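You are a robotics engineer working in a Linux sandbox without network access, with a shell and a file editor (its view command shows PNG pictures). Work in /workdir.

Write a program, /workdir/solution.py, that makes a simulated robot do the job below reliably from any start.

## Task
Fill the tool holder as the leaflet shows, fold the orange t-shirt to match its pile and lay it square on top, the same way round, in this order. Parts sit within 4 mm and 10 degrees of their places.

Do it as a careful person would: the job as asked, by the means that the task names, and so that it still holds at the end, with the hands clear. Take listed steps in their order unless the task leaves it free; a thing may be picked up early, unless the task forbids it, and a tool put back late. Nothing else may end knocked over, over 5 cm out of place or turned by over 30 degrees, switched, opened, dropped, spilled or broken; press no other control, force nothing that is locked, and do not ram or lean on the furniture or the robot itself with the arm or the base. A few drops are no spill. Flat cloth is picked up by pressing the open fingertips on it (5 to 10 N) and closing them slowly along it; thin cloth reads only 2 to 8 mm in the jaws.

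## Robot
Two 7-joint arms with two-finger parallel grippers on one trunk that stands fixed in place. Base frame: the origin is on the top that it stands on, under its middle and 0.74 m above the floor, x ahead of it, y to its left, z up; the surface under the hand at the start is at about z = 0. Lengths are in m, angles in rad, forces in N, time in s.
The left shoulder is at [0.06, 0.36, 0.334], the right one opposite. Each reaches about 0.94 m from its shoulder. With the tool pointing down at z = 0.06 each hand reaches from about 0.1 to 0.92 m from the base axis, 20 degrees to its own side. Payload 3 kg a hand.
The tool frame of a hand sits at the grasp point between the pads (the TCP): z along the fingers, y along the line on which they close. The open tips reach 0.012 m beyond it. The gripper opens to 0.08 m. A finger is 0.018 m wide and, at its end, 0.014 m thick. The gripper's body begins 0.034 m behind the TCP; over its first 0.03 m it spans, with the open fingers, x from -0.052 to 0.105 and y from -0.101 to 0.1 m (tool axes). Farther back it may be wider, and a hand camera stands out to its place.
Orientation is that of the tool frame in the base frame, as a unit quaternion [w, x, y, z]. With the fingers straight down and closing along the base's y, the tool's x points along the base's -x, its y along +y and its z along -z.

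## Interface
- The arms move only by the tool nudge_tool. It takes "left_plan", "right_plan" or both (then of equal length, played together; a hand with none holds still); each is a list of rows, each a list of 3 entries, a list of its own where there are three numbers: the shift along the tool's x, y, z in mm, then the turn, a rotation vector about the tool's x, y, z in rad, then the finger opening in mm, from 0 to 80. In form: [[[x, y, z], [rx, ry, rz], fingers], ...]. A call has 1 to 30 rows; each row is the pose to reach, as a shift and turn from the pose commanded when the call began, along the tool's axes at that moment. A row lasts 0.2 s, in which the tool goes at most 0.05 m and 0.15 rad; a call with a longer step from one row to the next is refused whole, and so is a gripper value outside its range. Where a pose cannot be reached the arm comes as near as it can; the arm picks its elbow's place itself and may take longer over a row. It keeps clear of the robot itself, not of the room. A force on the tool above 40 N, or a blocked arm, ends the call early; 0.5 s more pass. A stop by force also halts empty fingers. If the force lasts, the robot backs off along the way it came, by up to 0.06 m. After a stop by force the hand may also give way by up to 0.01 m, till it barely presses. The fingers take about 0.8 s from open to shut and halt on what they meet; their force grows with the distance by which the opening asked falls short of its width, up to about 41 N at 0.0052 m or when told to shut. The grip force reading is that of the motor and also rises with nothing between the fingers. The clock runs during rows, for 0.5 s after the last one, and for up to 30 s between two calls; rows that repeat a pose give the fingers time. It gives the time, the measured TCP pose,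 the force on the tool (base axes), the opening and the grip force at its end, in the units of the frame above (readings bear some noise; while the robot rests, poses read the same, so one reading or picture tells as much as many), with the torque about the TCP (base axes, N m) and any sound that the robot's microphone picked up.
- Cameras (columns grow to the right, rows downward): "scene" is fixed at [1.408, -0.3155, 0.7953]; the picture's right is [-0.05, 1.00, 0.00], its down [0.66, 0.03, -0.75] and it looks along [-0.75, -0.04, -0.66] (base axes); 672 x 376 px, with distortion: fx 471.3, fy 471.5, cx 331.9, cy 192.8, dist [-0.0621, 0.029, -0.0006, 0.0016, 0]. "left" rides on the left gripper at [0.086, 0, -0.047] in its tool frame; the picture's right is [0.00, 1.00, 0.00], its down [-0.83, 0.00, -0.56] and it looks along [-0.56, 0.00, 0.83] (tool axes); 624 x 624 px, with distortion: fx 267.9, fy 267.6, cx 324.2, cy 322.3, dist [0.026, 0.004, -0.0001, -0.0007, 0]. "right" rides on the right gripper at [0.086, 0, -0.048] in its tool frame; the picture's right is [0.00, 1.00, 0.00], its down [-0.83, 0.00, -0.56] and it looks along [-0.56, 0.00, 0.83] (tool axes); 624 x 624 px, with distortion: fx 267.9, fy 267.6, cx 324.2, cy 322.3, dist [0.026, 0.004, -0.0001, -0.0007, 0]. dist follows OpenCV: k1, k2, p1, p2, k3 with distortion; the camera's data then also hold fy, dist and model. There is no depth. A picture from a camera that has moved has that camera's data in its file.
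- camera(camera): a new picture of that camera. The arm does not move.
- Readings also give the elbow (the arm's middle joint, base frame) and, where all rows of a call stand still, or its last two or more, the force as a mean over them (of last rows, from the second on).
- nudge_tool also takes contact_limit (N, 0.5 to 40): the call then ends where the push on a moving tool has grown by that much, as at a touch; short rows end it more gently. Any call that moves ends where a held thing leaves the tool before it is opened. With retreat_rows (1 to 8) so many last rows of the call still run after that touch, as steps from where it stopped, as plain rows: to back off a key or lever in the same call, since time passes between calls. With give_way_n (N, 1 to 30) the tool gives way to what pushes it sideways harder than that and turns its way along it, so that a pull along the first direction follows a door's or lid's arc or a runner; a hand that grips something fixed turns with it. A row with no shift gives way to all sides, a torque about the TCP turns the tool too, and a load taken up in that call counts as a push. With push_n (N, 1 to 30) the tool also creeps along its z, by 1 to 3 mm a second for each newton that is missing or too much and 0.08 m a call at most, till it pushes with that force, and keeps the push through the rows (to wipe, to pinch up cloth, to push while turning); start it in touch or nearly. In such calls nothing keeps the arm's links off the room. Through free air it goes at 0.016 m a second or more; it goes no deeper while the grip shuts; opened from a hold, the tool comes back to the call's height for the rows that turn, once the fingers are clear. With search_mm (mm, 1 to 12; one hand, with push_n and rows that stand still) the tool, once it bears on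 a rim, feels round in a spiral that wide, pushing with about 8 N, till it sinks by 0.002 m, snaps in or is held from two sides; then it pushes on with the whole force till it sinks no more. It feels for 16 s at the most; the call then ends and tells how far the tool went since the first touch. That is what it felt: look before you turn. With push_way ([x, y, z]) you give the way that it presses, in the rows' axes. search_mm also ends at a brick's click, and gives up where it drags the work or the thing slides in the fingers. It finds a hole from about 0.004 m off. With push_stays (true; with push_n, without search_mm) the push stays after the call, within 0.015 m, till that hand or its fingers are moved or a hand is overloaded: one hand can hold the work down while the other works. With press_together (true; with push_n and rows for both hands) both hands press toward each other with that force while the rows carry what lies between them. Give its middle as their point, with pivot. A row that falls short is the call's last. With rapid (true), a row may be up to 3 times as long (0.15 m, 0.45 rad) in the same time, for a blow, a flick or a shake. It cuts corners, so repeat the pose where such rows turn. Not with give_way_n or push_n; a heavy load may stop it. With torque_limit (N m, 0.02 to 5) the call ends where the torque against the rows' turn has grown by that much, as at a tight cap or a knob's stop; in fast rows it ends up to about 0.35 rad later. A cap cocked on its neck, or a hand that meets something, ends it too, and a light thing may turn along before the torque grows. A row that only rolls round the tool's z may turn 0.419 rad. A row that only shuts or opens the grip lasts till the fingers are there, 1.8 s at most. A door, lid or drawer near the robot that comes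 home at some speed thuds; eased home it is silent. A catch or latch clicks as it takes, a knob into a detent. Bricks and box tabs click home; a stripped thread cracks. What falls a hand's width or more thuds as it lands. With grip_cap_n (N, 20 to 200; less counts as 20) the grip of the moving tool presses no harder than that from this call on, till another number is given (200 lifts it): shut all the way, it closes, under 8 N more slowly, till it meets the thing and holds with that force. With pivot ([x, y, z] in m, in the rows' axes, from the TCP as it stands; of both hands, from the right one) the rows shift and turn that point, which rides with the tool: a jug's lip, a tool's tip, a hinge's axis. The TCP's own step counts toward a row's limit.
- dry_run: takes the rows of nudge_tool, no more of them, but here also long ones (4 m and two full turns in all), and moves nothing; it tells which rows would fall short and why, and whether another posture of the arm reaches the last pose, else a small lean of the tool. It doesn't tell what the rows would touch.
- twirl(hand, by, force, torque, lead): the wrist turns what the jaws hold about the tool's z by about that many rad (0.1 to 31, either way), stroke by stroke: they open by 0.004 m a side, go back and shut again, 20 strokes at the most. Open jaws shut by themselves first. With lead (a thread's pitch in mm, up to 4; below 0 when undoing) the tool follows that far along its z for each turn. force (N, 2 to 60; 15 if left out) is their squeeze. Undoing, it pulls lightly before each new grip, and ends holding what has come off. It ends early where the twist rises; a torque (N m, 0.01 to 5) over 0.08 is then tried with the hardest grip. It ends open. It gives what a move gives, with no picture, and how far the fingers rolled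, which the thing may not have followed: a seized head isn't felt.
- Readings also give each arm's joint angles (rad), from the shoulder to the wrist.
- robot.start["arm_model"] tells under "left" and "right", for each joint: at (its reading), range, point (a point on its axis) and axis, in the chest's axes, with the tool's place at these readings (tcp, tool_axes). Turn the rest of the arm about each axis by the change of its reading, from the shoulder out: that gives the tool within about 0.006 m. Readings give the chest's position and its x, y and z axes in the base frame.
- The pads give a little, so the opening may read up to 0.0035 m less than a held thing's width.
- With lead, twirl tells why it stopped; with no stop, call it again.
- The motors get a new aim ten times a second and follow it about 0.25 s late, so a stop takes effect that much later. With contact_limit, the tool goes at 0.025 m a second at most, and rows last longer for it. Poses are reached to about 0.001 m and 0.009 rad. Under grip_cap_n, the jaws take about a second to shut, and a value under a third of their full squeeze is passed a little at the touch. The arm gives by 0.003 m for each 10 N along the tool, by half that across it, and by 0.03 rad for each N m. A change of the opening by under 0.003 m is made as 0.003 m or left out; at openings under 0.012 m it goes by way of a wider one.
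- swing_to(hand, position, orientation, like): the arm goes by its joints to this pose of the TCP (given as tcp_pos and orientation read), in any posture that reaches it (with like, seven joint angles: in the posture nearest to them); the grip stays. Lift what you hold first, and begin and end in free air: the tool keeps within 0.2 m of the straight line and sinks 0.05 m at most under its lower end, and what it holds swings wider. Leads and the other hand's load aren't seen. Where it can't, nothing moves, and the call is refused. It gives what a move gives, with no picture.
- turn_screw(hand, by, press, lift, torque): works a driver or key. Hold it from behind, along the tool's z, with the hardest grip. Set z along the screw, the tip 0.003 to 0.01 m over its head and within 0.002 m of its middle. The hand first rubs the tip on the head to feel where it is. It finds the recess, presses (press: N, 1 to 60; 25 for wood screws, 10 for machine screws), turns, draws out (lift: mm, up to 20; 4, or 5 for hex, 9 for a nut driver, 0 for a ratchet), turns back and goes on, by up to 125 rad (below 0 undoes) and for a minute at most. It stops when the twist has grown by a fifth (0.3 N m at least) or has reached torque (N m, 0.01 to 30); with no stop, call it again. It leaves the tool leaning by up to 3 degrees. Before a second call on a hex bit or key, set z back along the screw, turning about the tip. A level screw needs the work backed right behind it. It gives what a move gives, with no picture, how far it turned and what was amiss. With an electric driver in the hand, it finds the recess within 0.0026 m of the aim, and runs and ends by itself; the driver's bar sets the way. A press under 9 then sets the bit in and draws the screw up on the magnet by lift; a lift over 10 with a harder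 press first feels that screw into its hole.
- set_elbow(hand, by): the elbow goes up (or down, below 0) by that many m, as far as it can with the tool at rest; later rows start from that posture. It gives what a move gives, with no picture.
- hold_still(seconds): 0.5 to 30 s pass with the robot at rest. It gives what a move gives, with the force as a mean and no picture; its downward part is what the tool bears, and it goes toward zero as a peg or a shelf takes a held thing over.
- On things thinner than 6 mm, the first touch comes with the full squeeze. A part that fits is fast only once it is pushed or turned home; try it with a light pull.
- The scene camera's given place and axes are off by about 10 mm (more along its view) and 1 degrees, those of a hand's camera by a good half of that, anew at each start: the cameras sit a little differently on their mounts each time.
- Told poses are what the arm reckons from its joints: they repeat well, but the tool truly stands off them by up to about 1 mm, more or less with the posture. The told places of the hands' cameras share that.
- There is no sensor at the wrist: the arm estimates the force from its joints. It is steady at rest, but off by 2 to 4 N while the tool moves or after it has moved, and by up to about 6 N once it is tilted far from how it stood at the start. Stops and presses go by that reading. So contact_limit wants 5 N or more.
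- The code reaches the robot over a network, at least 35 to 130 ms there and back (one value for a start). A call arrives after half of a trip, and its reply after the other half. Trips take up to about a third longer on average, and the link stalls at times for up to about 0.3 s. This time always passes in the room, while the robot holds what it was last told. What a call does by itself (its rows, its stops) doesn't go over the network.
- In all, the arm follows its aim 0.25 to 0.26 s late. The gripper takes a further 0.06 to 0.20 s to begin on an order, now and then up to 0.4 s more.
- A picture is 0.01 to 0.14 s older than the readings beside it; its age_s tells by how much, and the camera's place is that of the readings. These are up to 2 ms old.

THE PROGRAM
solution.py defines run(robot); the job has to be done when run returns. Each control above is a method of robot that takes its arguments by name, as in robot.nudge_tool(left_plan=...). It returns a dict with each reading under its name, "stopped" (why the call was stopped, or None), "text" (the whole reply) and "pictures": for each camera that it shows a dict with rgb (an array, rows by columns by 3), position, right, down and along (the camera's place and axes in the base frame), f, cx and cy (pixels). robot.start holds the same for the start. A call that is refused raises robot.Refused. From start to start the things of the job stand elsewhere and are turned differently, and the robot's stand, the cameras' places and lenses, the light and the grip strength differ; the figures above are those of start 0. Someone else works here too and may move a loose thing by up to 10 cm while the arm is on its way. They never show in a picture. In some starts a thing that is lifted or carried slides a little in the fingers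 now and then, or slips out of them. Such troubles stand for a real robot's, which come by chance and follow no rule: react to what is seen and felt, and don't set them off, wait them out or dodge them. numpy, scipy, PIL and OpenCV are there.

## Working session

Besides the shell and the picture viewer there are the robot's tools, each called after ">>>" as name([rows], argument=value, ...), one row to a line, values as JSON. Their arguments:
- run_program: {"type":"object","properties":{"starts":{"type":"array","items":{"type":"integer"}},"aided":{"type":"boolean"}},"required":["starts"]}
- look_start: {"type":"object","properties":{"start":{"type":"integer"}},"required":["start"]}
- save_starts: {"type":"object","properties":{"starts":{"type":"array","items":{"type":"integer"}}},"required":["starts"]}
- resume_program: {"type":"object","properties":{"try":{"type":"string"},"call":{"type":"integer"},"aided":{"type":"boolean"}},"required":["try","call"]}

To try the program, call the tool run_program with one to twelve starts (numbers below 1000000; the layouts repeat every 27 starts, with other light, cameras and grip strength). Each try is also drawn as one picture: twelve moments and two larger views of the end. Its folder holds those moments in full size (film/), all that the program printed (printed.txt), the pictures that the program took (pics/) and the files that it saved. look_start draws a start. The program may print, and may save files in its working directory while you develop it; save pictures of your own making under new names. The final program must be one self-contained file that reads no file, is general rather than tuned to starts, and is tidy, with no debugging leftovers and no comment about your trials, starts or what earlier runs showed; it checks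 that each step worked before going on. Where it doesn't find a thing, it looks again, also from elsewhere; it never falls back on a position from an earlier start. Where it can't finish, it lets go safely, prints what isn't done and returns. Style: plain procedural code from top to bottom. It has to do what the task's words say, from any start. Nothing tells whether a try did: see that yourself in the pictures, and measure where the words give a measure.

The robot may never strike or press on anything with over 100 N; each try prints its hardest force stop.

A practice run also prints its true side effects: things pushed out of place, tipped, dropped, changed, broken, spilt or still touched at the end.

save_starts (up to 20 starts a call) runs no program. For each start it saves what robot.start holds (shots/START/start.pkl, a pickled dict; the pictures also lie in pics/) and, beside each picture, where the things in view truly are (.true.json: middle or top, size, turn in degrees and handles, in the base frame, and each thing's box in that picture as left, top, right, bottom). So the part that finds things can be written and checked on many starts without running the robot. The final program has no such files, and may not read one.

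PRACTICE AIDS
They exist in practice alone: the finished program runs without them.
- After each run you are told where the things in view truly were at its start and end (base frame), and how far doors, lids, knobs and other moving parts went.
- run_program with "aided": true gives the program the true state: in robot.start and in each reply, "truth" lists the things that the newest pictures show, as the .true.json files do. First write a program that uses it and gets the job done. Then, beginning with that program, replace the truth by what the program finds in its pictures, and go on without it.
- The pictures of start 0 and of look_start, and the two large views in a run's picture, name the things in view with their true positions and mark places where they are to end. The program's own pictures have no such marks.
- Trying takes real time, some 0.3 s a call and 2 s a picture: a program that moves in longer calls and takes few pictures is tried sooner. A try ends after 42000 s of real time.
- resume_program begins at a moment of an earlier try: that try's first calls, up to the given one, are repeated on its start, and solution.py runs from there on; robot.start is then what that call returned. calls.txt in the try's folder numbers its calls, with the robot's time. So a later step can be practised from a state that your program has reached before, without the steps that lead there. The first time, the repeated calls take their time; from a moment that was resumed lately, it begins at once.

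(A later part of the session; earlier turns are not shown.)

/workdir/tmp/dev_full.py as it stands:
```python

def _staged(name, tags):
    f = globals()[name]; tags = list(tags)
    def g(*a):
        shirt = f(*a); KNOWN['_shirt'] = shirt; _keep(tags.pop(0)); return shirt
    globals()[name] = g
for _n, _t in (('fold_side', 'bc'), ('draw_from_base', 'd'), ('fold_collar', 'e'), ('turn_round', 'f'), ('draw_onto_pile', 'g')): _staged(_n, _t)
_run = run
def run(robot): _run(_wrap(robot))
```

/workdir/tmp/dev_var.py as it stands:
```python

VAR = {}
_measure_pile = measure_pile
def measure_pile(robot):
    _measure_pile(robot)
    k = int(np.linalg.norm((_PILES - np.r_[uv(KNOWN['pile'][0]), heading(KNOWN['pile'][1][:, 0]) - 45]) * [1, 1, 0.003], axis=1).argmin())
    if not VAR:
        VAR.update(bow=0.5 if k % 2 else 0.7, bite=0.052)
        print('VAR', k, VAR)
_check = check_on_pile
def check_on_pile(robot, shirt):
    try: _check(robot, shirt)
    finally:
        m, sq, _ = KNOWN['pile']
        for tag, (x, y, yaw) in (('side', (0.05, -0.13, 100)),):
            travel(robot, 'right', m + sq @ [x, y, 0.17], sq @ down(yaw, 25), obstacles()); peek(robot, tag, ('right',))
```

View /workdir/tmp/o.png

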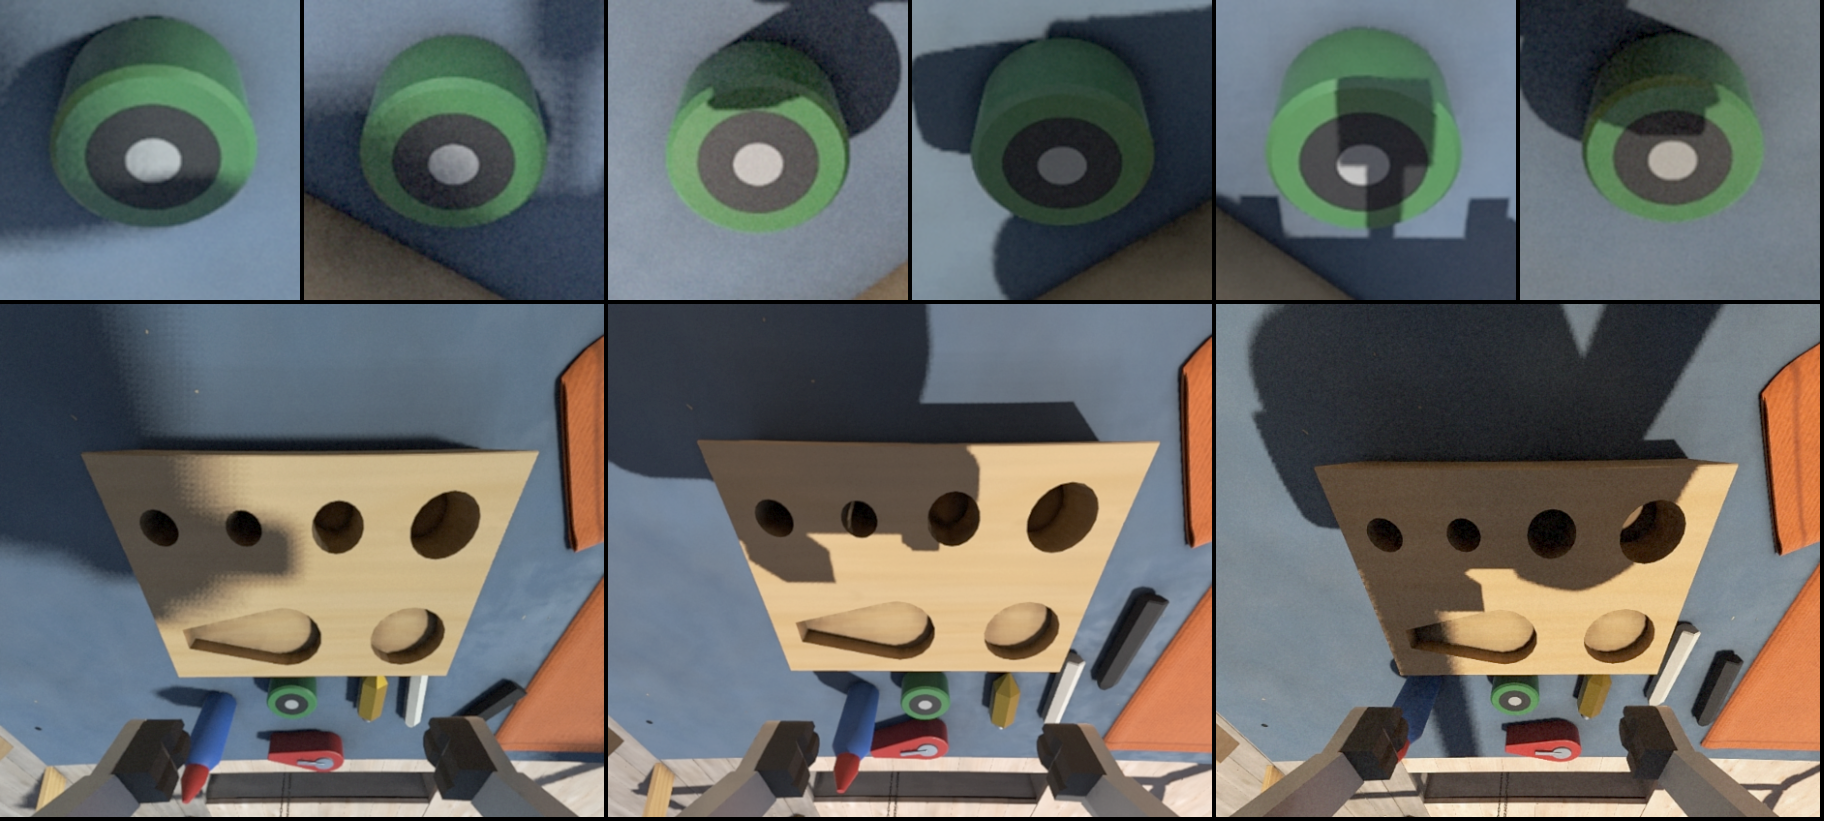

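```bash
cd /workdir; ls -la src tmp | head -120; cat tmp/full.sh; wc -l src/*
```

```text
src:
total 88
drwxr-xr-x 2 agent agent  4096 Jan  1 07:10 .
drwxr-xr-x 8 agent agent  4096 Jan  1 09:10 ..
-rw-r--r-- 1 agent agent 12043 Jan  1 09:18 a_motion.py
-rw-r--r-- 1 agent agent  5783 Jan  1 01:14 b_camera.py
-rw-r--r-- 1 agent agent 16176 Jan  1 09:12 c_find.py
-rw-r--r-- 1 agent agent 14610 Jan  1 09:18 d_tools.py
-rw-r--r-- 1 agent agent  6404 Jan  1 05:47 e_cloth.py
-rw-r--r-- 1 agent agent 15581 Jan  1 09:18 f_shirt.py
-rw-r--r-- 1 agent agent  1673 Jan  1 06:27 z_run.py

tmp:
total 16552
drwxr-xr-x 2 agent agent    4096 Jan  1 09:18 .
drwxr-xr-x 8 agent agent    4096 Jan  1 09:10 ..
-rw-r--r-- 1 agent agent     312 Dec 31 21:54 G.npy
-rw-r--r-- 1 agent agent     480 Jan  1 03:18 a.py
-rw-r--r-- 1 agent agent    2561 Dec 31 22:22 arm.py
-rw-r--r-- 1 agent agent     939 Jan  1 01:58 brief.py
-rw-r--r-- 1 agent agent    3593 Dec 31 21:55 cal.py
-rw-r--r-- 1 agent agent    1068 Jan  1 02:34 cs.py
-rw-r--r-- 1 agent agent     432 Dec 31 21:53 data.py
-rw-r--r-- 1 agent agent     691 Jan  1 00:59 dd.py
-rw-r--r-- 1 agent agent    1860 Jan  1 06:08 dev_cloth.py
-rw-r--r-- 1 agent agent    1723 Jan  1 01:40 dev_droop.py
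-rw-r--r-- 1 agent agent     381 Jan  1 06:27 dev_full.py
-rw-r--r-- 1 agent agent    3701 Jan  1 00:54 dev_gather.py
-rw-r--r-- 1 agent agent    2047 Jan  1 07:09 dev_head.py
-rw-r--r-- 1 agent agent     609 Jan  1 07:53 dev_piles.py
-rw-r--r-- 1 agent agent    1377 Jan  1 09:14 dev_post.py
-rw-r--r-- 1 agent agent     284 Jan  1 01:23 dev_tools.py
-rw-r--r-- 1 agent agent     649 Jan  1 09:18 dev_var.py
-rw-r--r-- 1 agent agent    7379 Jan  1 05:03 f_shirt_pageturn.py
-rw-r--r-- 1 agent agent   74959 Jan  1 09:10 fallback_056.py
-rw-r--r-- 1 agent agent    1008 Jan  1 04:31 fin.py
-rw-r--r-- 1 agent agent    4196 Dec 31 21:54 fitgeo.py
-rwxr-xr-x 1 agent agent     334 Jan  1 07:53 full.sh
-rw-r--r-- 1 agent agent    2157 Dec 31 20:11 geo.py
-rw-r--r-- 1 agent agent    2745 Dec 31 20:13 kin.py
-rw-r--r-- 1 agent agent    1444 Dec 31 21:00 kin2.py
-rw-r--r-- 1 agent agent     101 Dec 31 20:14 last.sh
-rw-r--r-- 1 agent agent    8883 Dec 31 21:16 lib0.py
-rw-r--r-- 1 agent agent   11829 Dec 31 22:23 lib1.py
-rwxr-xr-x 1 agent agent     209 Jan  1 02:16 mk.sh
-rw-r--r-- 1 agent agent    2826 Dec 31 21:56 mounts.pkl
-rw-r--r-- 1 agent agent 1843171 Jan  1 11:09 o.png
-rw-r--r-- 1 agent agent 3482189 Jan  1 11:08 o2.png
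-rw-r--r-- 1 agent agent    2496 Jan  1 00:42 p1.txt
-rw-r--r-- 1 agent agent    2496 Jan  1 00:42 p2.txt
-rw-r--r-- 1 agent agent     752 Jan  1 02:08 piles.npy
-rw-r--r-- 1 agent agent     425 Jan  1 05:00 pk.py
-rw-r--r-- 1 agent agent     100 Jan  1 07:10 r1.py
-rw-r--r-- 1 agent agent    1941 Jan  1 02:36 r2.py
-rw-r--r-- 1 agent agent     693 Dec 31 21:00 raw.py
-rw-r--r-- 1 agent agent     601 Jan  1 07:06 row.py
-rw-r--r-- 1 agent agent     925 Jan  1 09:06 row2.py
-rw-r--r-- 1 agent agent    5042 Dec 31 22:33 see.py
-rw-r--r-- 1 agent agent     773 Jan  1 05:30 sh.py
-rw-r--r-- 1 agent agent     408 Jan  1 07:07 sh2.py
-rw-r--r-- 1 agent agent     684 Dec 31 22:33 shapes.py
-rw-r--r-- 1 agent agent     932 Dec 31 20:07 sheet.py
-rw-r--r-- 1 agent agent 3606075 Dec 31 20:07 sheet0.png
-rw-r--r-- 1 agent agent 3741368 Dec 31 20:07 sheet1.png
-rw-r--r-- 1 agent agent 3791324 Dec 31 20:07 sheet2.png
-rw-r--r-- 1 agent agent    1444 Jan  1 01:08 show2.py
-rw-r--r-- 1 agent agent    1250 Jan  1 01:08 show3.py
-rw-r--r-- 1 agent agent    1489 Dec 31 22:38 show_fit.py
-rw-r--r-- 1 agent agent    1310 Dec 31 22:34 show_paint.py
-rw-r--r-- 1 agent agent    1240 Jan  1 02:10 sv.py
-rw-r--r-- 1 agent agent     983 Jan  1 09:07 t_far.py
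-rw-r--r-- 1 agent agent     709 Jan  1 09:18 t_far2.py
-rw-r--r-- 1 agent agent    1508 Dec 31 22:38 t_find.py
-rw-r--r-- 1 agent agent     834 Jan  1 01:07 t_find2.py
-rw-r--r-- 1 agent agent     988 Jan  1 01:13 t_hold.py
-rw-r--r-- 1 agent agent    1158 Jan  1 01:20 t_hov2.py
-rw-r--r-- 1 agent agent    1357 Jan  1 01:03 t_hover.py
-rw-r--r-- 1 agent agent    1116 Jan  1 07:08 t_land.py
-rw-r--r-- 1 agent agent    1493 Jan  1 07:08 t_land2.py
-rw-r--r-- 1 agent agent    1943 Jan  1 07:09 t_land3.py
-rw-r--r-- 1 agent agent    1739 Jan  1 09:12 t_land4.py
-rw-r--r-- 1 agent agent    1189 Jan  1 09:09 t_land5.py
-rw-r--r-- 1 agent agent    1935 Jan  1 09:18 t_land6.py
-rw-r--r-- 1 agent agent    1082 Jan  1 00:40 t_lay.py
-rw-r--r-- 1 agent agent    1318 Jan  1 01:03 t_pale.py
-rw-r--r-- 1 agent agent    1062 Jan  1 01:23 t_plan.py
-rw-r--r-- 1 agent agent     406 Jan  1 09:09 t_post.py
-rw-r--r-- 1 agent agent    2239 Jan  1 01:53 t_rand.py
-rw-r--r-- 1 agent agent     645 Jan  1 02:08 t_reach.py
-rw-r--r-- 1 agent agent    1504 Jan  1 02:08 t_reach2.py
-rw-r--r-- 1 agent agent    1098 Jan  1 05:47 t_reg.py
-rw-r--r-- 1 agent agent    1038 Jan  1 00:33 t_seat.py
-rw-r--r-- 1 agent agent    2273 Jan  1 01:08 t_shape.py
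-rw-r--r-- 1 agent agent    1298 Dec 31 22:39 t_tri.py
-rw-r--r-- 1 agent agent   49638 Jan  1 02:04 tools_only_v1.py
-rw-r--r-- 1 agent agent     559 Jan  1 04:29 v1.py
-rw-r--r-- 1 agent agent    1094 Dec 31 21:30 view.py
-rw-r--r-- 1 agent agent    1775 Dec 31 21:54 vis.py
#!/bin/bash
cd /workdir; cat src/[a-z]_*.py tmp/dev_head.py > solution.py; sed -n '1,/^def _last_state/p' tmp/dev_cloth.py | head -n -1 >> solution.py; cat tmp/dev_piles.py tmp/dev_var.py tmp/dev_full.py >> solution.py; python3 -m pyflakes solution.py 2>/dev/null | head; python3 -c "import ast;ast.parse(open('solution.py').read())"
  259 src/a_motion.py
  104 src/b_camera.py
  297 src/c_find.py
  287 src/d_tools.py
  132 src/e_cloth.py
  286 src/f_shirt.py
   41 src/z_run.py
 1406 total
```

```bash
cd /workdir; cat src/a_motion.py src/b_camera.py
```

```text
"""Fills the tool holder as the leaflet shows, then folds the t-shirt and lays it on its pile."""
import re
import time
from functools import cache
from itertools import product

import cv2
import numpy as np
from scipy.ndimage import gaussian_filter1d, map_coordinates
from scipy.optimize import least_squares, minimize
from scipy.spatial import ConvexHull
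from scipy.spatial.transform import Rotation

UP = np.array([0.0, 0.0, 1.0])
HANDS = ('left', 'right')
NOW = {}     # the newest readings
GRIP = {}    # the opening last asked of each hand, in mm
KNOWN = {}   # what has been measured so far
PLACES = {}  # where each tool was last seen, as (foot, axes)
DONE = []    # the steps that are done and checked


# ---------------------------------------------------------------- geometry

def turn(axis, degrees):
    return Rotation.from_rotvec(np.radians(degrees) * np.asarray(axis, float) / np.linalg.norm(axis)).as_matrix()


def heading(direction):
    return np.degrees(np.arctan2(direction[1], direction[0]))


def down(yaw, lean=0.0):
    """Tool axes with the fingers down and the camera looking toward yaw; lean swings the fingers that way."""
    return turn(UP, yaw) @ turn([0, 1, 0], -lean) @ np.diag([-1.0, 1.0, -1.0])


def angle_between(axes, other):
    return np.degrees(Rotation.from_matrix(axes.T @ other).magnitude())


def ramp(x, zero, one):
    return np.clip((x - zero) / (one - zero), 0, 1)


def grid(xs, ys):
    return np.dstack(np.meshgrid(xs, ys))


def at_height(points, z):
    return np.concatenate([points[..., :2], np.full(points.shape[:-1] + (1,), z)], -1)


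def ring(radius, z, corners=20):
    w = np.arange(corners) * 2 * np.pi / corners
    return np.c_[radius * np.cos(w), radius * np.sin(w), np.full(corners, z)]


# ---------------------------------------------------------------- the arms' shape and joints

def hand_boxes(opening):
    """Fingers, palm, camera, mounts and flange as (low corner, high corner) in the tool frame."""
    y = opening / 2000
    finger = np.array([[[-0.009, y, -0.009], [0.009, y + 0.014, 0.012]],
                       [[-0.01, y + 0.002, -0.02], [0.01, y + 0.02, -0.009]],
                       [[-0.011, y + 0.004, -0.036], [0.011, y + 0.027, -0.02]]])
    body = [[[-0.021, -0.102, -0.16], [0.021, 0.102, -0.034]], [[0.07, -0.015, -0.087], [0.11, 0.015, -0.036]],
            [[0.02, -0.008, -0.1], [0.08, 0.008, -0.07]], [[-0.052, -0.021, -0.11], [-0.02, 0.021, -0.042]],
            [[-0.046, -0.046, -0.24], [0.046, 0.046, -0.108]]]
    return np.concatenate([finger, np.sort(finger * [1, -1, 1], 1), body])


def box_corners(box):
    return np.array(np.meshgrid(*box.T)).reshape(3, -1).T


def hand_room(places, axes, opening, cloud):
    """For each pose, the gap between the hand and a cloud of points; below 0 where they overlap."""
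    cloud = cloud[np.linalg.norm(cloud - places.mean(0), axis=1) < 0.27 + np.ptp(places, axis=0).max()]
    local = ((cloud - places[:, None]) @ axes).astype(np.float32).transpose(2, 0, 1)
    gaps = [np.max([np.maximum(a - x, x - b) for x, a, b in zip(local, low, high)], 0).min(1, initial=1)
            for low, high in hand_boxes(opening).astype(np.float32)]
    return np.min(gaps, 0)


def lowest_point(axes, opening):
    """How far the hand reaches below its grasp point."""
    return -min((box_corners(box) @ axes[2]).min() for box in hand_boxes(opening))


def shoulder_of(hand):
    """The spot on the bench under an arm's shoulder."""
    return at_height(np.array(KNOWN['arms'][hand]['point'][0]), 0)


def chain(hand, q):
    """Tool places, tool axes, joint points and joint axes for a stack of postures."""
    model = KNOWN['arms'][hand]
    axes, shift = np.tile(np.eye(3), (len(q), 1, 1)), np.tile(NOW['chest position'], (len(q), 1))
    points, hinges = [], []
    for point, hinge, change in zip(np.array(model['point']), np.array(model['axis']), (q - model['at']).T):
        points.append(axes @ point + shift)
        hinges.append(axes @ hinge)
        axes = axes @ Rotation.from_rotvec(change[:, None] * hinge / np.linalg.norm(hinge)).as_matrix()
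        shift = points[-1] - axes @ point
    return axes @ model['tcp'] + shift, axes @ np.transpose(model['tool_axes']), np.stack(points, 1), np.stack(hinges, 1)


def arm_room(hand, q, cloud):
    """For each posture, the gap between the elbow, forearm or wrist and a cloud of points or the bench."""
    tips, tool, points, hinges = chain(hand, q)
    elbow, wrist, side = points[:, 3], points[:, 5], hinges[:, 5] * 0.06
    balls = np.stack([elbow, (2 * elbow + wrist) / 3, (elbow + 2 * wrist) / 3, wrist + side, wrist - side,
                      tips - 0.21 * tool[:, :, 2]], 1)
    squares = (balls ** 2).sum(2)[..., None] - 2 * balls @ cloud.T + (cloud ** 2).sum(1)
    return np.minimum(np.sqrt(abs(squares.min((1, 2)))), balls[..., 2].min(1)) - 0.065


def joint_range(hand):
    low, high = np.array(KNOWN['arms'][hand]['range']).T
    low[3] = 0.45  # a straighter elbow gains no reach
    return low, high


def strain(hand, q):
    low, high = joint_range(hand)
    near_stops = np.maximum(0.4 - np.minimum(q - low, high - q), 0)
    return 10 * (near_stops ** 2).sum(-1) + 0.15 * q[..., 2] ** 2 + 0.02 * q[..., 4] ** 2


def solve(hand, places, axes, q, easing=45):
    """Postures that reach the poses, found from the postures q, and by how much they miss."""
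    low, high = joint_range(hand)
    for k in range(easing + 15):
        tips, tool, points, hinges = chain(hand, q)
        miss = np.c_[places - tips, 0.3 * Rotation.from_matrix(axes @ tool.transpose(0, 2, 1)).as_rotvec()]
        rates = np.concatenate([np.cross(hinges, tips[:, None] - points), 0.3 * hinges], 2)
        free = np.clip(np.minimum(q - low, high - q) / 0.15, 0.02, 1)
        ease = 4 * free * (k < easing) * np.stack([strain(hand, q - d) - strain(hand, q + d) for d in np.eye(7) / 100], 1)
        weighted = rates * free[..., None]
        rest = miss[..., None] - rates.transpose(0, 2, 1) @ ease[..., None]
        step = ease + (weighted @ np.linalg.solve(rates.transpose(0, 2, 1) @ weighted + 2e-4 * np.eye(6), rest))[..., 0]
        q = np.clip(q + step / np.maximum(1, abs(step).max(1, keepdims=True) / 0.3), low + 0.02, high - 0.02)
    return q, np.linalg.norm(miss, axis=1)


def postures(hand, places, axes, cloud):
    """The easiest posture for each pose and its cost; a cost over 2 means that the pose is out of reach."""
    model = KNOWN['arms'][hand]
    wrists = places - 0.21 * axes[:, :, 2] - model['point'][0]
    bearings = model['axis'][0][2] * np.arctan2(wrists[:, 1], wrists[:, 0])
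    seeds = np.array([[-0.7 * swivel, 0.6, swivel, 1.7, -0.6 * swivel, 0.9, roll]
                      for swivel in (0, -0.8, 0.8) for roll in (-0.8, -2.9, 1.3)])
    q = (seeds + bearings[:, None, None] * np.eye(7)[0]).reshape(-1, 7)
    q, miss = solve(hand, places.repeat(len(seeds), 0), axes.repeat(len(seeds), 0), q)
    cost = strain(hand, q) + 2000 * np.maximum(miss - 5e-4, 0) + 2.5 * ramp(arm_room(hand, q, cloud), 0.02, 0)
    cost = cost.reshape(len(places), -1)
    return q.reshape(len(places), -1, 7)[np.arange(len(places)), cost.argmin(1)], cost.min(1)


# ---------------------------------------------------------------- moving

def pose(hand):
    axes = Rotation.from_quat(np.roll(NOW[hand + '_orientation'], -1)).as_matrix()
    return np.array(NOW[hand + '_tcp_pos']), axes


def plans_for(paths):
    """Paths of (place, axes, opening) rows as the robot takes them."""
    plans = {}
    for hand, path in paths.items():
        origin, frame = pose(hand)
        plans[hand + '_plan'] = [[((place - origin) @ frame * 1000).tolist(), Rotation.from_matrix(frame.T @ axes).as_rotvec().tolist(),
                                  min(float(opening), 80)] for place, axes, opening in path]
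    return plans


def play(robot, paths, **options):
    """Runs paths of (place, axes, opening) rows, one for each hand. Tells whether they ran to their end."""
    for first in range(0, len(next(iter(paths.values()))), 30):
        parts = {hand: path[first:first + 30] for hand, path in paths.items()}
        NOW.update(robot.nudge_tool(**plans_for(parts), **options))
        GRIP.update({hand: min(part[-1][2], 80) for hand, part in parts.items()})
        if NOW['stopped'] or max(np.linalg.norm(pose(hand)[0] - part[-1][0]) for hand, part in parts.items()) > 0.015:
            return False
    return True


def rows_in_reach(robot, paths):
    """For each hand, how many rows of its path it can follow before it falls short."""
    reply = robot.dry_run(**plans_for(paths))
    firsts = {hand: re.search(r'row (\d+)', reply.get(hand + ' hand would fall short', '')) for hand in paths}
    return {hand: int(first[1]) - 1 if first else len(paths[hand]) for hand, first in firsts.items()}


def rows_through(ways, step):
    """Even rows from where the hands are through their (place, axes, opening) way points."""
    paths = {hand: [(*pose(hand), GRIP[hand])] for hand in ways}
    for goals in zip(*ways.values()):
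        legs = [(path[-1], goal) for path, goal in zip(paths.values(), goals)]
        count = 1 + int(max(max(np.linalg.norm(b[0] - a[0]) / step, angle_between(a[1], b[1]) / 7) for a, b in legs))
        for path, (a, b) in zip(paths.values(), legs):
            twist = Rotation.from_matrix(a[1].T @ b[1]).as_rotvec()
            path += [(a[0] + t * (b[0] - a[0]), a[1] @ Rotation.from_rotvec(t * twist).as_matrix(), b[2])
                     for t in np.arange(1, count + 1) / count]
    return {hand: path[1:] for hand, path in paths.items()}


def move(robot, hand, place, axes=None, opening=None, step=0.03, **options):
    goal = place, pose(hand)[1] if axes is None else axes, GRIP[hand] if opening is None else opening
    return play(robot, rows_through({hand: [goal]}, step), **options)


def set_fingers(robot, hand, opening):
    return play(robot, {hand: [(*pose(hand), opening)]})


def rise(robot, hand, z):
    place = pose(hand)[0]
    return place[2] > z - 0.005 or move(robot, hand, at_height(place, z))


def swing(robot, hand, q):
    """Goes straight through the joints' angles to a posture, in shorter swings if a long one is refused."""
    start = np.array(NOW[hand + '_joint angles'])
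    return swing_in_parts(robot, hand, start, q, 3)


def swing_in_parts(robot, hand, start, q, halvings):
    (place,), (axes,) = chain(hand, q[None])[:2]
    quaternion = np.roll(Rotation.from_matrix(axes).as_quat(), 1)
    if abs(q - start).max() < 2 or not halvings:
        try:
            NOW.update(robot.swing_to(hand=hand, position=place.tolist(), orientation=quaternion.tolist(), like=q.tolist()))
            return not NOW['stopped']
        except robot.Refused:
            if not halvings:
                return False
    middle = (start + q) / 2
    return swing_in_parts(robot, hand, start, middle, halvings - 1) and swing_in_parts(robot, hand, middle, q, halvings - 1)


def travel(robot, hand, place, axes, cloud, q=None, load=None):
    """Goes to a pose in free air, as low as the things in the cloud allow; load holds points of what is carried."""
    if q is None:
        q = postures(hand, place[None], axes[None], cloud)[0][0]
    origin, frame = pose(hand)
    load = np.zeros((1, 3)) if load is None else load
    for z in np.arange(0.06, 0.4, 0.03):
        ends = np.array([at_height(p, max(p[2], z)) for p in (origin, place)])
        first, last = solve(hand, ends, np.array([frame, axes]), np.array([NOW[hand + '_joint angles'], q]), 5)[0]
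        way = np.linspace(first, last, 25)
        places, turns = chain(hand, way)[:2]
        carried = (load @ turns.transpose(0, 2, 1) + places[:, None]).reshape(-1, 3)
        room = min(hand_room(places, turns, 80, cloud).min(), arm_room(hand, way, cloud).min(), carried[:, 2].min() - 0.01,
                   np.linalg.norm(carried[::7, None] - cloud, axis=2).min())
        if room > 0.018:
            break
    return rise(robot, hand, z) and swing(robot, hand, last) and move(robot, hand, place, axes)


# ---------------------------------------------------------------- the hand camera

def mounted(picture, mount):
    """The picture with its camera's place and axes set right by a small shift and turn on the mount."""
    axes = np.array([picture['right'], picture['down'], picture['along']])
    return dict(picture, place=picture['position'] + mount[:3] @ axes, axes=cv2.Rodrigues(mount[3:6])[0] @ axes)


def project(picture, points):
    local = (points - picture['place']) @ picture['axes'].T
    x, y = np.moveaxis(local[..., :2] / np.maximum(local[..., 2:], 1e-3), -1, 0)
    k1, k2, p1, p2, k3 = picture['dist']
    r = np.minimum(x * x + y * y, 4)
    bend = 1 + r * (k1 + r * (k2 + r * k3))
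    return np.stack([(x * bend + 2 * p1 * x * y + p2 * (r + 2 * x * x)) * picture['f'] + picture['cx'],
                     (y * bend + 2 * p2 * x * y + p1 * (r + 2 * y * y)) * picture['fy'] + picture['cy']], -1)


def sample(image, pixels):
    return cv2.remap(image, np.atleast_2d(pixels).astype(np.float32).reshape(len(pixels), -1, 2), None, cv2.INTER_LINEAR)


def tones(rgb):
    """Warmth, greenness and lightness of each pixel; shade changes the first two little."""
    red, green, blue = np.log(cv2.GaussianBlur(rgb.astype(np.float32), (0, 0), 0.7) + 4).transpose(2, 0, 1)
    return np.dstack([red - blue, green - (red + blue) / 2, (red + green + blue) / 3])


def bench_tone(picture):
    """The tone of the blue bench where it is lit."""
    pixels = tones(picture['rgb'])[picture['free'] > 0]
    pixels = pixels[(pixels[:, 0] < -0.1) & (abs(pixels[:, 1]) < 0.12)]
    return np.median(pixels[pixels[:, 2] > np.percentile(pixels[:, 2], 97) - 0.35], 0)


def free_pixels(picture, place, axes, width):
    """1 where the hand itself does not hide the view."""
    hidden = np.zeros(picture['rgb'].shape[:2], np.uint8)
    for box in hand_boxes(width * 1000)[:6]:
        pixels = project(picture, box_corners(box) @ axes.T + place)
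        cv2.fillConvexPoly(hidden, cv2.convexHull(pixels.astype(np.int32)), 1)
    hidden[530:] = 1
    return 1 - cv2.dilate(hidden, np.ones((11, 11)), borderValue=1).astype(np.float32)


def photo(robot):
    time.sleep(0.3)
    picture = mounted(robot.camera(camera='right')['pictures']['right'], KNOWN['mount'])
    picture['free'] = free_pixels(picture, *pose('right'), NOW['right_width'])
    return picture


def edge_map(picture, blur):
    """Where edges run, faint or strong, as vectors of a length near 1 at twice the angle of the edges' normals."""
    image = np.log(cv2.GaussianBlur(picture['rgb'].astype(np.float32), (0, 0), blur) + 12)
    image = 2 * image - image.mean(2, keepdims=True)
    slopes = (cv2.Sobel(image, -1, 1, 0) + 1j * cv2.Sobel(image, -1, 0, 1)) * blur / 7
    power = (abs(slopes) ** 2).sum(2)
    doubled = (slopes ** 2).sum(2) / (0.4 * power + 1.2 * cv2.GaussianBlur(power, (0, 0), 2.2 * blur) + 0.001) * picture['free']
    return np.dstack([doubled.real, doubled.imag]).astype(np.float32)


def colours(picture):
    """How surely each pixel has each of the colours that matter, from 0 to 1, and where edges run."""
    warm, green, light = (tones(picture['rgb']) - KNOWN['bench']).astype(np.float32).transpose(2, 0, 1)
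    shade = np.minimum(light, 0)
    return {'grey': ramp(warm - 0.12 * shade, 0.14, 0.3) * ramp(warm, 0.75, 0.58) * ramp(abs(green), 0.14, 0.08),
            'red': ramp(-green - 0.1 * warm, 0.04, 0.14) * ramp(warm, 0.1, 0.4),
            'brass': ramp(green - 0.06 * warm, 0.04, 0.12) * ramp(warm, 0.5, 0.9),
            'blue': ramp(warm - 0.1 * shade, -0.28, -0.52),
            'green': ramp(green, 0.06, 0.18) * ramp(warm, 0.8, 0.55),
            'lit': ramp(light, -1.9, -1.1), 'light': light, 'edges': edge_map(picture, max(0.9, 0.2 / picture['place'][2]))}


def cover(row_sums, pixels):
    """The sum of a map, given by its running sums along the rows, over the hull of some pixels, and the hull's area."""
    hull = cv2.convexHull(pixels.astype(np.float32))[:, 0]
    hull = np.roll(hull, -hull[:, 1].argmin(), 0)
    k = hull[:, 1].argmax()
    pitch = (hull[k, 1] - hull[0, 1]) / 60
    y = hull[0, 1] + pitch * (np.arange(60) + 0.5)
    x = np.array([np.interp(y, side[:, 1], side[:, 0]) for side in (hull[:k + 1], np.vstack([hull[k:], hull[:1]])[::-1])])
    sums = map_coordinates(row_sums, [np.array([y, y]), np.clip(x - 0.5, 0, row_sums.shape[1] - 1)], order=1)
    return (sums[0] - sums[1]).sum() * pitch, max((x[0] - x[1]).sum() * pitch, 1)


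def edges_near(picture, points, tangents, reach):
    """For each point of an outline the pixel of the nearest sharp edge, the edge's normal and whether there is one."""
    pixels = project(picture, points)
    along = project(picture, points + 1e-3 * tangents) - pixels
    along /= np.linalg.norm(along, axis=1, keepdims=True) + 1e-9
    normals = np.c_[along[:, 1], -along[:, 0]]
    steps = np.arange(-reach - 2, reach + 2.1, 0.5)
    image = picture['rgb'].astype(np.float32)
    profile = sum(sample(image, (pixels + k * along)[:, None] + steps[:, None] * normals[:, None]) for k in (-1, 0, 1)) / 3
    slope = np.linalg.norm(gaussian_filter1d(profile, 1.5, axis=1, order=1), axis=2)
    peaks = (slope >= np.roll(slope, 1, 1)) & (slope > np.roll(slope, -1, 1)) & (abs(steps) <= reach)
    score = peaks * slope / (np.linalg.norm(gaussian_filter1d(profile, 6, axis=1), axis=2) + 25) * (1 - (steps / reach) ** 2 / 2)
    rows, best = np.arange(len(points)), np.clip(score.argmax(1), 1, len(steps) - 2)
    before, peak, after = (slope[rows, best + k] for k in (-1, 0, 1))
    offsets = steps[best] + 0.25 * (before - after) / np.minimum(before - 2 * peak + after, -1e-6)
    return pixels + offsets[:, None] * normals, normals, (score[rows, best] > 0.02) & (sample(picture['free'], pixels)[:, 0] > 0.9)
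```

```bash
cd /workdir; cat src/c_find.py
```

```text
# ---------------------------------------------------------------- finding the holder

# The holder's frame has x from the row of holes toward the pockets and y from the crayons toward the flask.
BLOCK = np.array([0.0775, 0.110, 0.050])  # half width, half length, height
# Each tool in the leaflet's order: the middle of its hole, the hole's radius and the height of its floor.
SEATS = {'white crayon': (-0.0425, -0.0851, 0.0101, 0.008), 'black crayon': (-0.0425, -0.0381, 0.0101, 0.008),
         'plumb bob': (-0.0425, 0.015, 0.0147, 0.004), 'chalk flask': (-0.0425, 0.075, 0.0186, 0.008),
         'chalk reel': (0.0375, -0.0203, 0.027, 0.037), 'pocket tape': (0.0375, 0.070, 0.0266, 0.037)}
LOOKOUTS = [(0.68, -0.42, 0), (0.62, -0.2, 0), (0.72, -0.5, 135), (0.7, -0.3, 135), (0.5, -0.35, 45)]  # x, y, yaw


def on_holder(points, holder=None):
    x, y, yaw = KNOWN['holder'] if holder is None else holder
    return np.asarray(points) @ turn(UP, np.degrees(yaw)).T + [x, y, 0]


def holder_outline():
    """Points on the rims of the block and its holes, and the rims' directions there."""
    corners = np.array([[-1, -1, 1], [1, -1, 1], [1, 1, 1], [-1, 1, 1]]) * BLOCK
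    curves = [np.linspace(corners[k - 1], corners[k], 26)[1:-1] for k in range(4)]
    for name, (x, y, radius, _) in SEATS.items():
        rim = ring(radius, BLOCK[2]) + [x, y, 0]
        if name == 'chalk reel':
            curves += [np.linspace((x + side * 0.0257, y - 0.0084, BLOCK[2]), (x + side * 0.009, y - 0.0727, BLOCK[2]), 10)[1:-1]
                       for side in (-1, 1)]
            rim = rim[:11]
        curves.append(rim)
    tangents = np.vstack([np.gradient(curve, axis=0, edge_order=2) for curve in curves])
    return np.vstack(curves), tangents / np.linalg.norm(tangents, axis=1, keepdims=True)


def spot_holder(picture, middle, span, yaws):
    """The best match of a wooden block with a row of dark holes, as (score, (x, y, yaw))."""
    count = int(span / 0.002) + 75
    offsets = grid(*[np.arange(-count, count + 1) * 0.002] * 2)
    pixels = project(picture, at_height(offsets + middle[:2], BLOCK[2]))
    warm, _, light = sample(tones(picture['rgb']), pixels).transpose(2, 0, 1)
    free = sample(picture['free'], pixels)
    wood = np.clip(warm / 0.3, -1, 1) * free
    dark = np.clip((cv2.GaussianBlur(light, (0, 0), 7) - cv2.GaussianBlur(light, (0, 0), 1.5)) / 0.35, -1, 1) * free
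    matches = []
    for yaw in yaws:
        local = offsets[count - 75:count + 76, count - 75:count + 76] @ turn(UP, np.degrees(yaw))[:2, :2]
        outside = (abs(local) - BLOCK[:2]).max(2)
        rim = 1.0 * (abs(outside + 0.0075) < 0.0075) - (abs(outside - 0.0125) < 0.0075)
        holes = [np.linalg.norm(local - [x, y], axis=2) < 0.7 * radius for x, y, radius, _ in list(SEATS.values())[:4]]
        score = cv2.filter2D(wood, -1, rim / abs(rim).sum()) + cv2.filter2D(dark, -1, sum(k / k.sum() for k in holes) / 4)
        score = score[75:-75, 75:-75]
        matches.append((score.max(), np.r_[offsets[75:-75, 75:-75].reshape(-1, 2)[score.argmax()] + middle[:2], yaw]))
    return max(matches, key=lambda match: match[0])


def calibrate(pictures, holder):
    """Fits the camera's mount and the holder's pose to the holder's rims; also gives the share of them that fit."""
    play_in_mount = np.array([0.006, 0.006, 0.01, 0.01, 0.01, 0.01])
    seen = [project(picture, at_height(spot_holder(picture, holder, 0.04, holder[2] + np.radians([-4, -2, 0, 2, 4]))[1], BLOCK[2]))
            for picture in pictures]

    def middle_misses(x):
        return np.concatenate([project(mounted(picture, x), at_height(x[6:], BLOCK[2])) - pixel
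                               for picture, pixel in zip(pictures, seen)] + [3 * x[:6] / play_in_mount])

    def rim_misses(x):
        return np.concatenate([((project(mounted(picture, x), on_holder(points, x[6:])) - pixels) * normals).sum(1)[good]
                               for picture, (pixels, normals, good) in zip(pictures, edges)] + [0.3 * x[:6] / play_in_mount])

    points, tangents = holder_outline()
    x = np.r_[least_squares(middle_misses, np.r_[np.zeros(6), holder[:2]], x_scale=0.01).x, holder[2]]
    for reach in (12, 9, 6, 4, 3, 2):
        edges = [edges_near(mounted(picture, x), on_holder(points, x[6:]), on_holder(tangents, (0, 0, x[8])), reach)
                 for picture in pictures]
        fit = least_squares(rim_misses, x, loss='cauchy', f_scale=max(0.4, reach / 6), x_scale=0.01)
        x = fit.x
    return x[:6], x[6:], np.sum(abs(fit.fun) < 0.7) / len(pictures) / len(points)


def camera_post():
    foot = [ring(0.046, z, 12) + [0.006, -0.002, 0] for z in (0, 0.03, 0.06, 0.09)]
    return np.vstack(foot + [ring(0.02, z, 8) + [0.004 - 0.225 * z, 0, 0] for z in np.arange(0.1, 0.8, 0.025)])


def obstacles(without=None):
    """Points on all that the hands must keep off: the camera post, the holder, the leaflet, the pile and the tools."""
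    clouds = [camera_post()]
    if 'holder' in KNOWN:
        top = at_height(grid(np.linspace(-1, 1, 17), np.linspace(-1, 1, 23)).reshape(-1, 2), 1.0) * BLOCK
        y, z = grid(np.arange(-0.35, 0.24, 0.02), np.arange(0, 0.28, 0.02)).reshape(-1, 2).T
        clouds += [on_holder(top), on_holder(np.c_[-0.115 - 0.6 * z, y, z])]
    if 'pile' in KNOWN:
        clouds += [at_height(KNOWN['pile'][0] + ring(radius, 0), 0.045) for radius in (0.04, 0.08, 0.12)]
    return np.vstack(clouds + [tool_points(name) @ axes.T + foot for name, (foot, axes) in PLACES.items() if name != without])


def find_holder(robot):
    """Finds the holder and, from several views of it, how the camera sits on the hand."""
    for x, y, yaw in LOOKOUTS:
        travel(robot, 'right', np.array([x, y, 0.25]), down(yaw), obstacles())
        pictures = [photo(robot)]
        score, holder = spot_holder(pictures[0], np.array([x, y]), 0.25, np.radians(np.arange(0, 360, 5)))
        if score < 0.6:
            continue
        KNOWN['holder'] = holder
        for side in (-90, 0, 90):
            travel(robot, 'right', at_height(holder, 0.16), down(np.degrees(holder[2]) + side), obstacles())
            pictures.append(photo(robot))
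        mount, holder, share = calibrate(pictures, holder)
        if share > 0.5:
            KNOWN.update(mount=mount, holder=holder, bench=bench_tone(pictures[0]))
            return
    raise RuntimeError('the holder was not found')


# ---------------------------------------------------------------- finding the tools

def lathed(corners, *profile):
    return np.array([ring(radius, z, corners) for radius, z in profile])


# Each tool as it stands in the holder: convex parts, given as stacks of rings, by their colours.
# The reel's x points to its round end.
CRAYON = lathed(6, (0.0101, 0), (0.0101, 0.096), (0.003, 0.112))
TEARDROP = np.vstack([np.roll(ring(0.026, 0, 24), 7, 0)[:15], [[-0.072, 0.008, 0], [-0.072, -0.008, 0]]])
PARTS = {'white crayon': {'grey': CRAYON}, 'black crayon': {'grey': CRAYON},
         'plumb bob': {'brass': lathed(6, (0.001, 0), (0.0146, 0.022), (0.0146, 0.0745), (0.009, 0.08)),
                       'grey': lathed(12, (0.0064, 0.08), (0.0064, 0.089))},
         'chalk flask': {'blue': lathed(20, (0.018, 0), (0.018, 0.0665), (0.0116, 0.077)),
                         'red': lathed(20, (0.0115, 0.077), (0.0115, 0.081), (0.003, 0.102))},
         'chalk reel': {'red': np.array([TEARDROP, TEARDROP + [0, 0, 0.0275]]), 'grey': lathed(20, (0.012, 0.0275), (0.012, 0.029))},
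         'pocket tape': {'green': lathed(24, (0.026, 0), (0.026, 0.028)), 'grey': lathed(20, (0.0168, 0.0285), (0.0168, 0.03))}}
RODS = ('white crayon', 'black crayon', 'plumb bob')
FLAT = ('chalk reel', 'pocket tape')


def body(name):
    return next(iter(PARTS[name].values())).reshape(-1, 3)


def tool_points(name):
    """Points spread over a tool's surface, in its own frame."""
    clouds = []
    for part in PARTS[name].values():
        rings = np.concatenate([part, part[-1:] * [0, 0, 1]])
        clouds += [np.linspace(a, b, 2 + int(abs(a - b).max() / 0.01)).reshape(-1, 3) for a, b in zip(rings, rings[1:])]
    cloud = np.vstack(clouds)
    return cloud[np.unique(np.round(cloud / 0.005), axis=0, return_index=True)[1]]


def is_lying(axes):
    return abs(axes[2, 2]) < 0.7


def resting(name, x, lying, z):
    """The pose of a tool that stands or lies at the height z with its middle and yaw given by x."""
    axes = turn(UP, np.degrees(x[2]))
    if lying:
        axes = axes @ np.array([[0, 0, 1], [0, -1, 0], [1, 0, 0]])
    middle = axes @ (body(name).min(0) + body(name).max(0)) / 2
    return np.array([x[0] - middle[0], x[1] - middle[1], z - 0.85 ** (name in RODS) * (body(name) @ axes[2]).min()]), axes


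def evidence(name, picture, hues):
    """For each part of a tool, the row sums of a map: 1 where its colour shows, -1 where it plainly does not."""
    maps = {}
    for colour in PARTS[name]:
        others = sum(hues[other] for other in PARTS[name] if other != colour) if not maps else 0
        against = np.clip(1 - hues[colour] - others, 0, 1) * (0.15 + 0.85 * hues['lit'])
        maps[colour] = np.cumsum((hues[colour] - against) * picture['free'], 1)
    return maps


def fit_to(name, picture, maps, foot, axes):
    """The evidence inside a tool's outline at this pose, and the outline's area."""
    return np.sum([cover(maps[colour], project(picture, part.reshape(-1, 3) @ axes.T + foot)) for colour, part in PARTS[name].items()], 0)


def best_fit(score, x, steps):
    simplex = np.vstack([x, x + np.diag(steps)])
    return minimize(lambda x: -score(x), x, method='Nelder-Mead', options={'initial_simplex': simplex, 'xatol': 2e-4, 'fatol': 1, 'maxfev': 250}).x


@cache
def wireframe(name):
    """Points along the edges of a tool's parts, the edges' directions and the normals of the faces on their two sides."""
    rows = []
    for part in PARTS[name].values():
        hull = ConvexHull(part.reshape(-1, 3))
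        for face, k in np.ndindex(hull.neighbors.shape):
            a, b = hull.points[np.delete(hull.simplices[face], k)]
            normals, length = hull.equations[[face, hull.neighbors[face, k]], :3], np.linalg.norm(b - a)
            if face < hull.neighbors[face, k] and normals[0] @ normals[1] < 0.999:
                rows += [(a + t * (b - a), (b - a) / length, *normals) for t in np.arange(0.5, 1 + length // 0.003) / (1 + length // 0.003)]
    return np.array(rows).transpose(1, 0, 2)


def edge_fit(name, picture, edges, poses):
    """For each of some nearby poses, how well the tool's outline and creases lie on the picture's edges; 1 is perfect."""
    points, tangents, *normals = wireframe(name)
    foot, axes = poses[len(poses) // 2]
    one, other = ((((picture['place'] - foot) @ axes - points) * normal).sum(1) > 0 for normal in normals)
    shown = (one != other) | (one & ((normals[0] * normals[1]).sum(1) < 0.93))
    points, tangents = points[shown], tangents[shown]
    along = (project(picture, (points + 1e-3 * tangents) @ axes.T + foot) - project(picture, points @ axes.T + foot)) @ [1, 1j]
    found = sample(edges, project(picture, np.array([points @ axes.T + foot for foot, axes in poses])))
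    return -((found @ [1, -1j]) @ (along ** 2 / abs(along))).real / abs(along).sum()


def is_pale(picture, hues, foot, axes):
    """Tells a white crayon that lies at this pose from a black one, in sun or shade."""
    line = foot + np.linspace(0.01, 0.09, 15)[:, None] * axes[:, 2]
    light = [sample(hues['light'], project(picture, line + side * axes[:, 1] + z * UP))[:, 0]
             for side, z in ((-0.006, 0.005), (0, 0.0085), (0.006, 0.005), (-0.022, -0.008), (0.022, -0.008))]
    return np.median(2 * np.median(light[:3], 0) - np.mean(light[3:], 0)) > -0.5


def candidates(name, picture, hues, lying, z):
    """Spots at the height z where a tool's colour gathers."""
    local = at_height(grid(np.arange(-0.2, 0.4, 0.003), np.arange(-0.33, 0.6, 0.003)), z + (0.01 if lying else 0.025))
    spots = on_holder(local)
    top = sample(hues[next(iter(PARTS[name]))] * picture['free'], project(picture, spots))
    blobs = cv2.GaussianBlur(top, (0, 0), 5) - cv2.GaussianBlur(top, (0, 0), 15)
    over_holder = (abs(local[..., :2]) < BLOCK[:2]).all(2)
    peaks = (blobs == cv2.dilate(blobs, np.ones((9, 9)))) & (blobs > 0.04) & (over_holder == (z > 0))
    peaks &= (local[..., 0] > -0.12) | (local[..., 1] > 0.25)
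    return spots[peaks][np.argsort(-blobs[peaks])[:12]]


def match_near(name, picture, hues, maps, place_of, leeway):
    """The pose place_of(x), x within the leeway, that fits best by edges and colours, and its likeness; 1 is perfect."""
    def likeness(x):
        total, area = fit_to(name, picture, maps, *place_of(x))
        return 0.7 * edge_fit(name, picture, hues['edges'], [place_of(x)])[0] + 0.3 * total / area

    near = np.array(list(product(*[np.linspace(-1, 1, count) for count in (17, 11, 7)]))) * leeway
    fits = edge_fit(name, picture, hues['edges'], [place_of(x) for x in near])
    x = best_fit(likeness, max(near[np.argsort(-fits)[:12]], key=likeness), np.array(leeway) / 8)
    return likeness(x), place_of(x)


def matches_at(name, picture, hues, maps, spot, lying, z):
    """The poses near a spot in which a tool shows best, one for each way round, as (likeness, (foot, axes))."""
    def coverage(x):
        return fit_to(name, picture, maps, *resting(name, x, lying, z))[0]

    matches = []
    for yaws in np.linspace(0, 2 * np.pi, 25)[:-1].reshape(2, -1) if lying or name == 'chalk reel' else [[0]]:
        rough = best_fit(coverage, max((np.r_[spot[:2], yaw] for yaw in yaws), key=coverage), [0.008, 0.008, 0.15])
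        frame = turn(UP, np.degrees(rough[2]))
        score, place = match_near(name, picture, hues, maps, lambda x: resting(name, rough + frame @ x, lying, z), [0.009, 0.005, 0.06])
        if 'crayon' not in name or is_pale(picture, hues, *place) == (name == 'white crayon'):
            matches.append((score - 0.1 * (z > 0) - 0.1 * (lying and name not in RODS), place))
    return matches


def spot_tool(name, picture, hues):
    """The pose in which a loose tool shows best in the picture, or None."""
    maps, matches = evidence(name, picture, hues), [(0.6 if 'crayon' in name else 0.3, None)]
    for lying, z in product([True] if name in RODS else [False, True] if name == 'chalk flask' else [False], (0, BLOCK[2])):
        for spot in candidates(name, picture, hues, lying, z):
            matches += matches_at(name, picture, hues, maps, spot, lying, z)
    return max(matches, key=lambda match: match[0])[1]


def spot_tools(picture):
    """Notes where the loose tools are that the picture shows."""
    hues = colours(picture)
    found = {name: spot_tool(name, picture, hues) for name in SEATS if name not in DONE}
    PLACES.update({name: place for name, place in found.items() if place is not None})


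def seat_of(name):
    x, y, _, floor = SEATS[name]
    return on_holder([x, y, floor]), turn(UP, np.degrees(KNOWN['holder'][2]) + 90)


def shows_in_seat(name, picture):
    """Tells whether a tool's colours fill its outline where it is to stand out of the holder."""
    (foot, axes), hues = seat_of(name), colours(picture)
    outline = project(picture, np.maximum(tool_points(name) @ axes.T + foot, [-np.inf, -np.inf, BLOCK[2]]))
    total, area = cover(np.cumsum(np.max([hues[colour] for colour in PARTS[name]], 0) * picture['free'], 1), outline)
    print('  in seat', name, round(total / area, 2))
    return total / area > 0.33


def look_again(name, picture, foot, axes):
    """A tool's pose from close by, or None where it is not within a few mm of the pose expected."""
    ahead = np.cross(pose('right')[1][:, 1], UP)
    middle = foot + axes @ body(name).mean(0)

    def place_of(x):
        spin = turn(UP, np.degrees(x[2]) * (is_lying(axes) or name == 'chalk reel'))
        return middle + x[0] * ahead + x[1] * np.cross(UP, ahead) + spin @ (foot - middle), spin @ axes

    hues = colours(picture)
    score, place = match_near(name, picture, hues, evidence(name, picture, hues), place_of, [0.012, 0.006, 0.06])
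    return place if score > 0.4 and np.linalg.norm(place[0] - foot) < 0.012 else None
```

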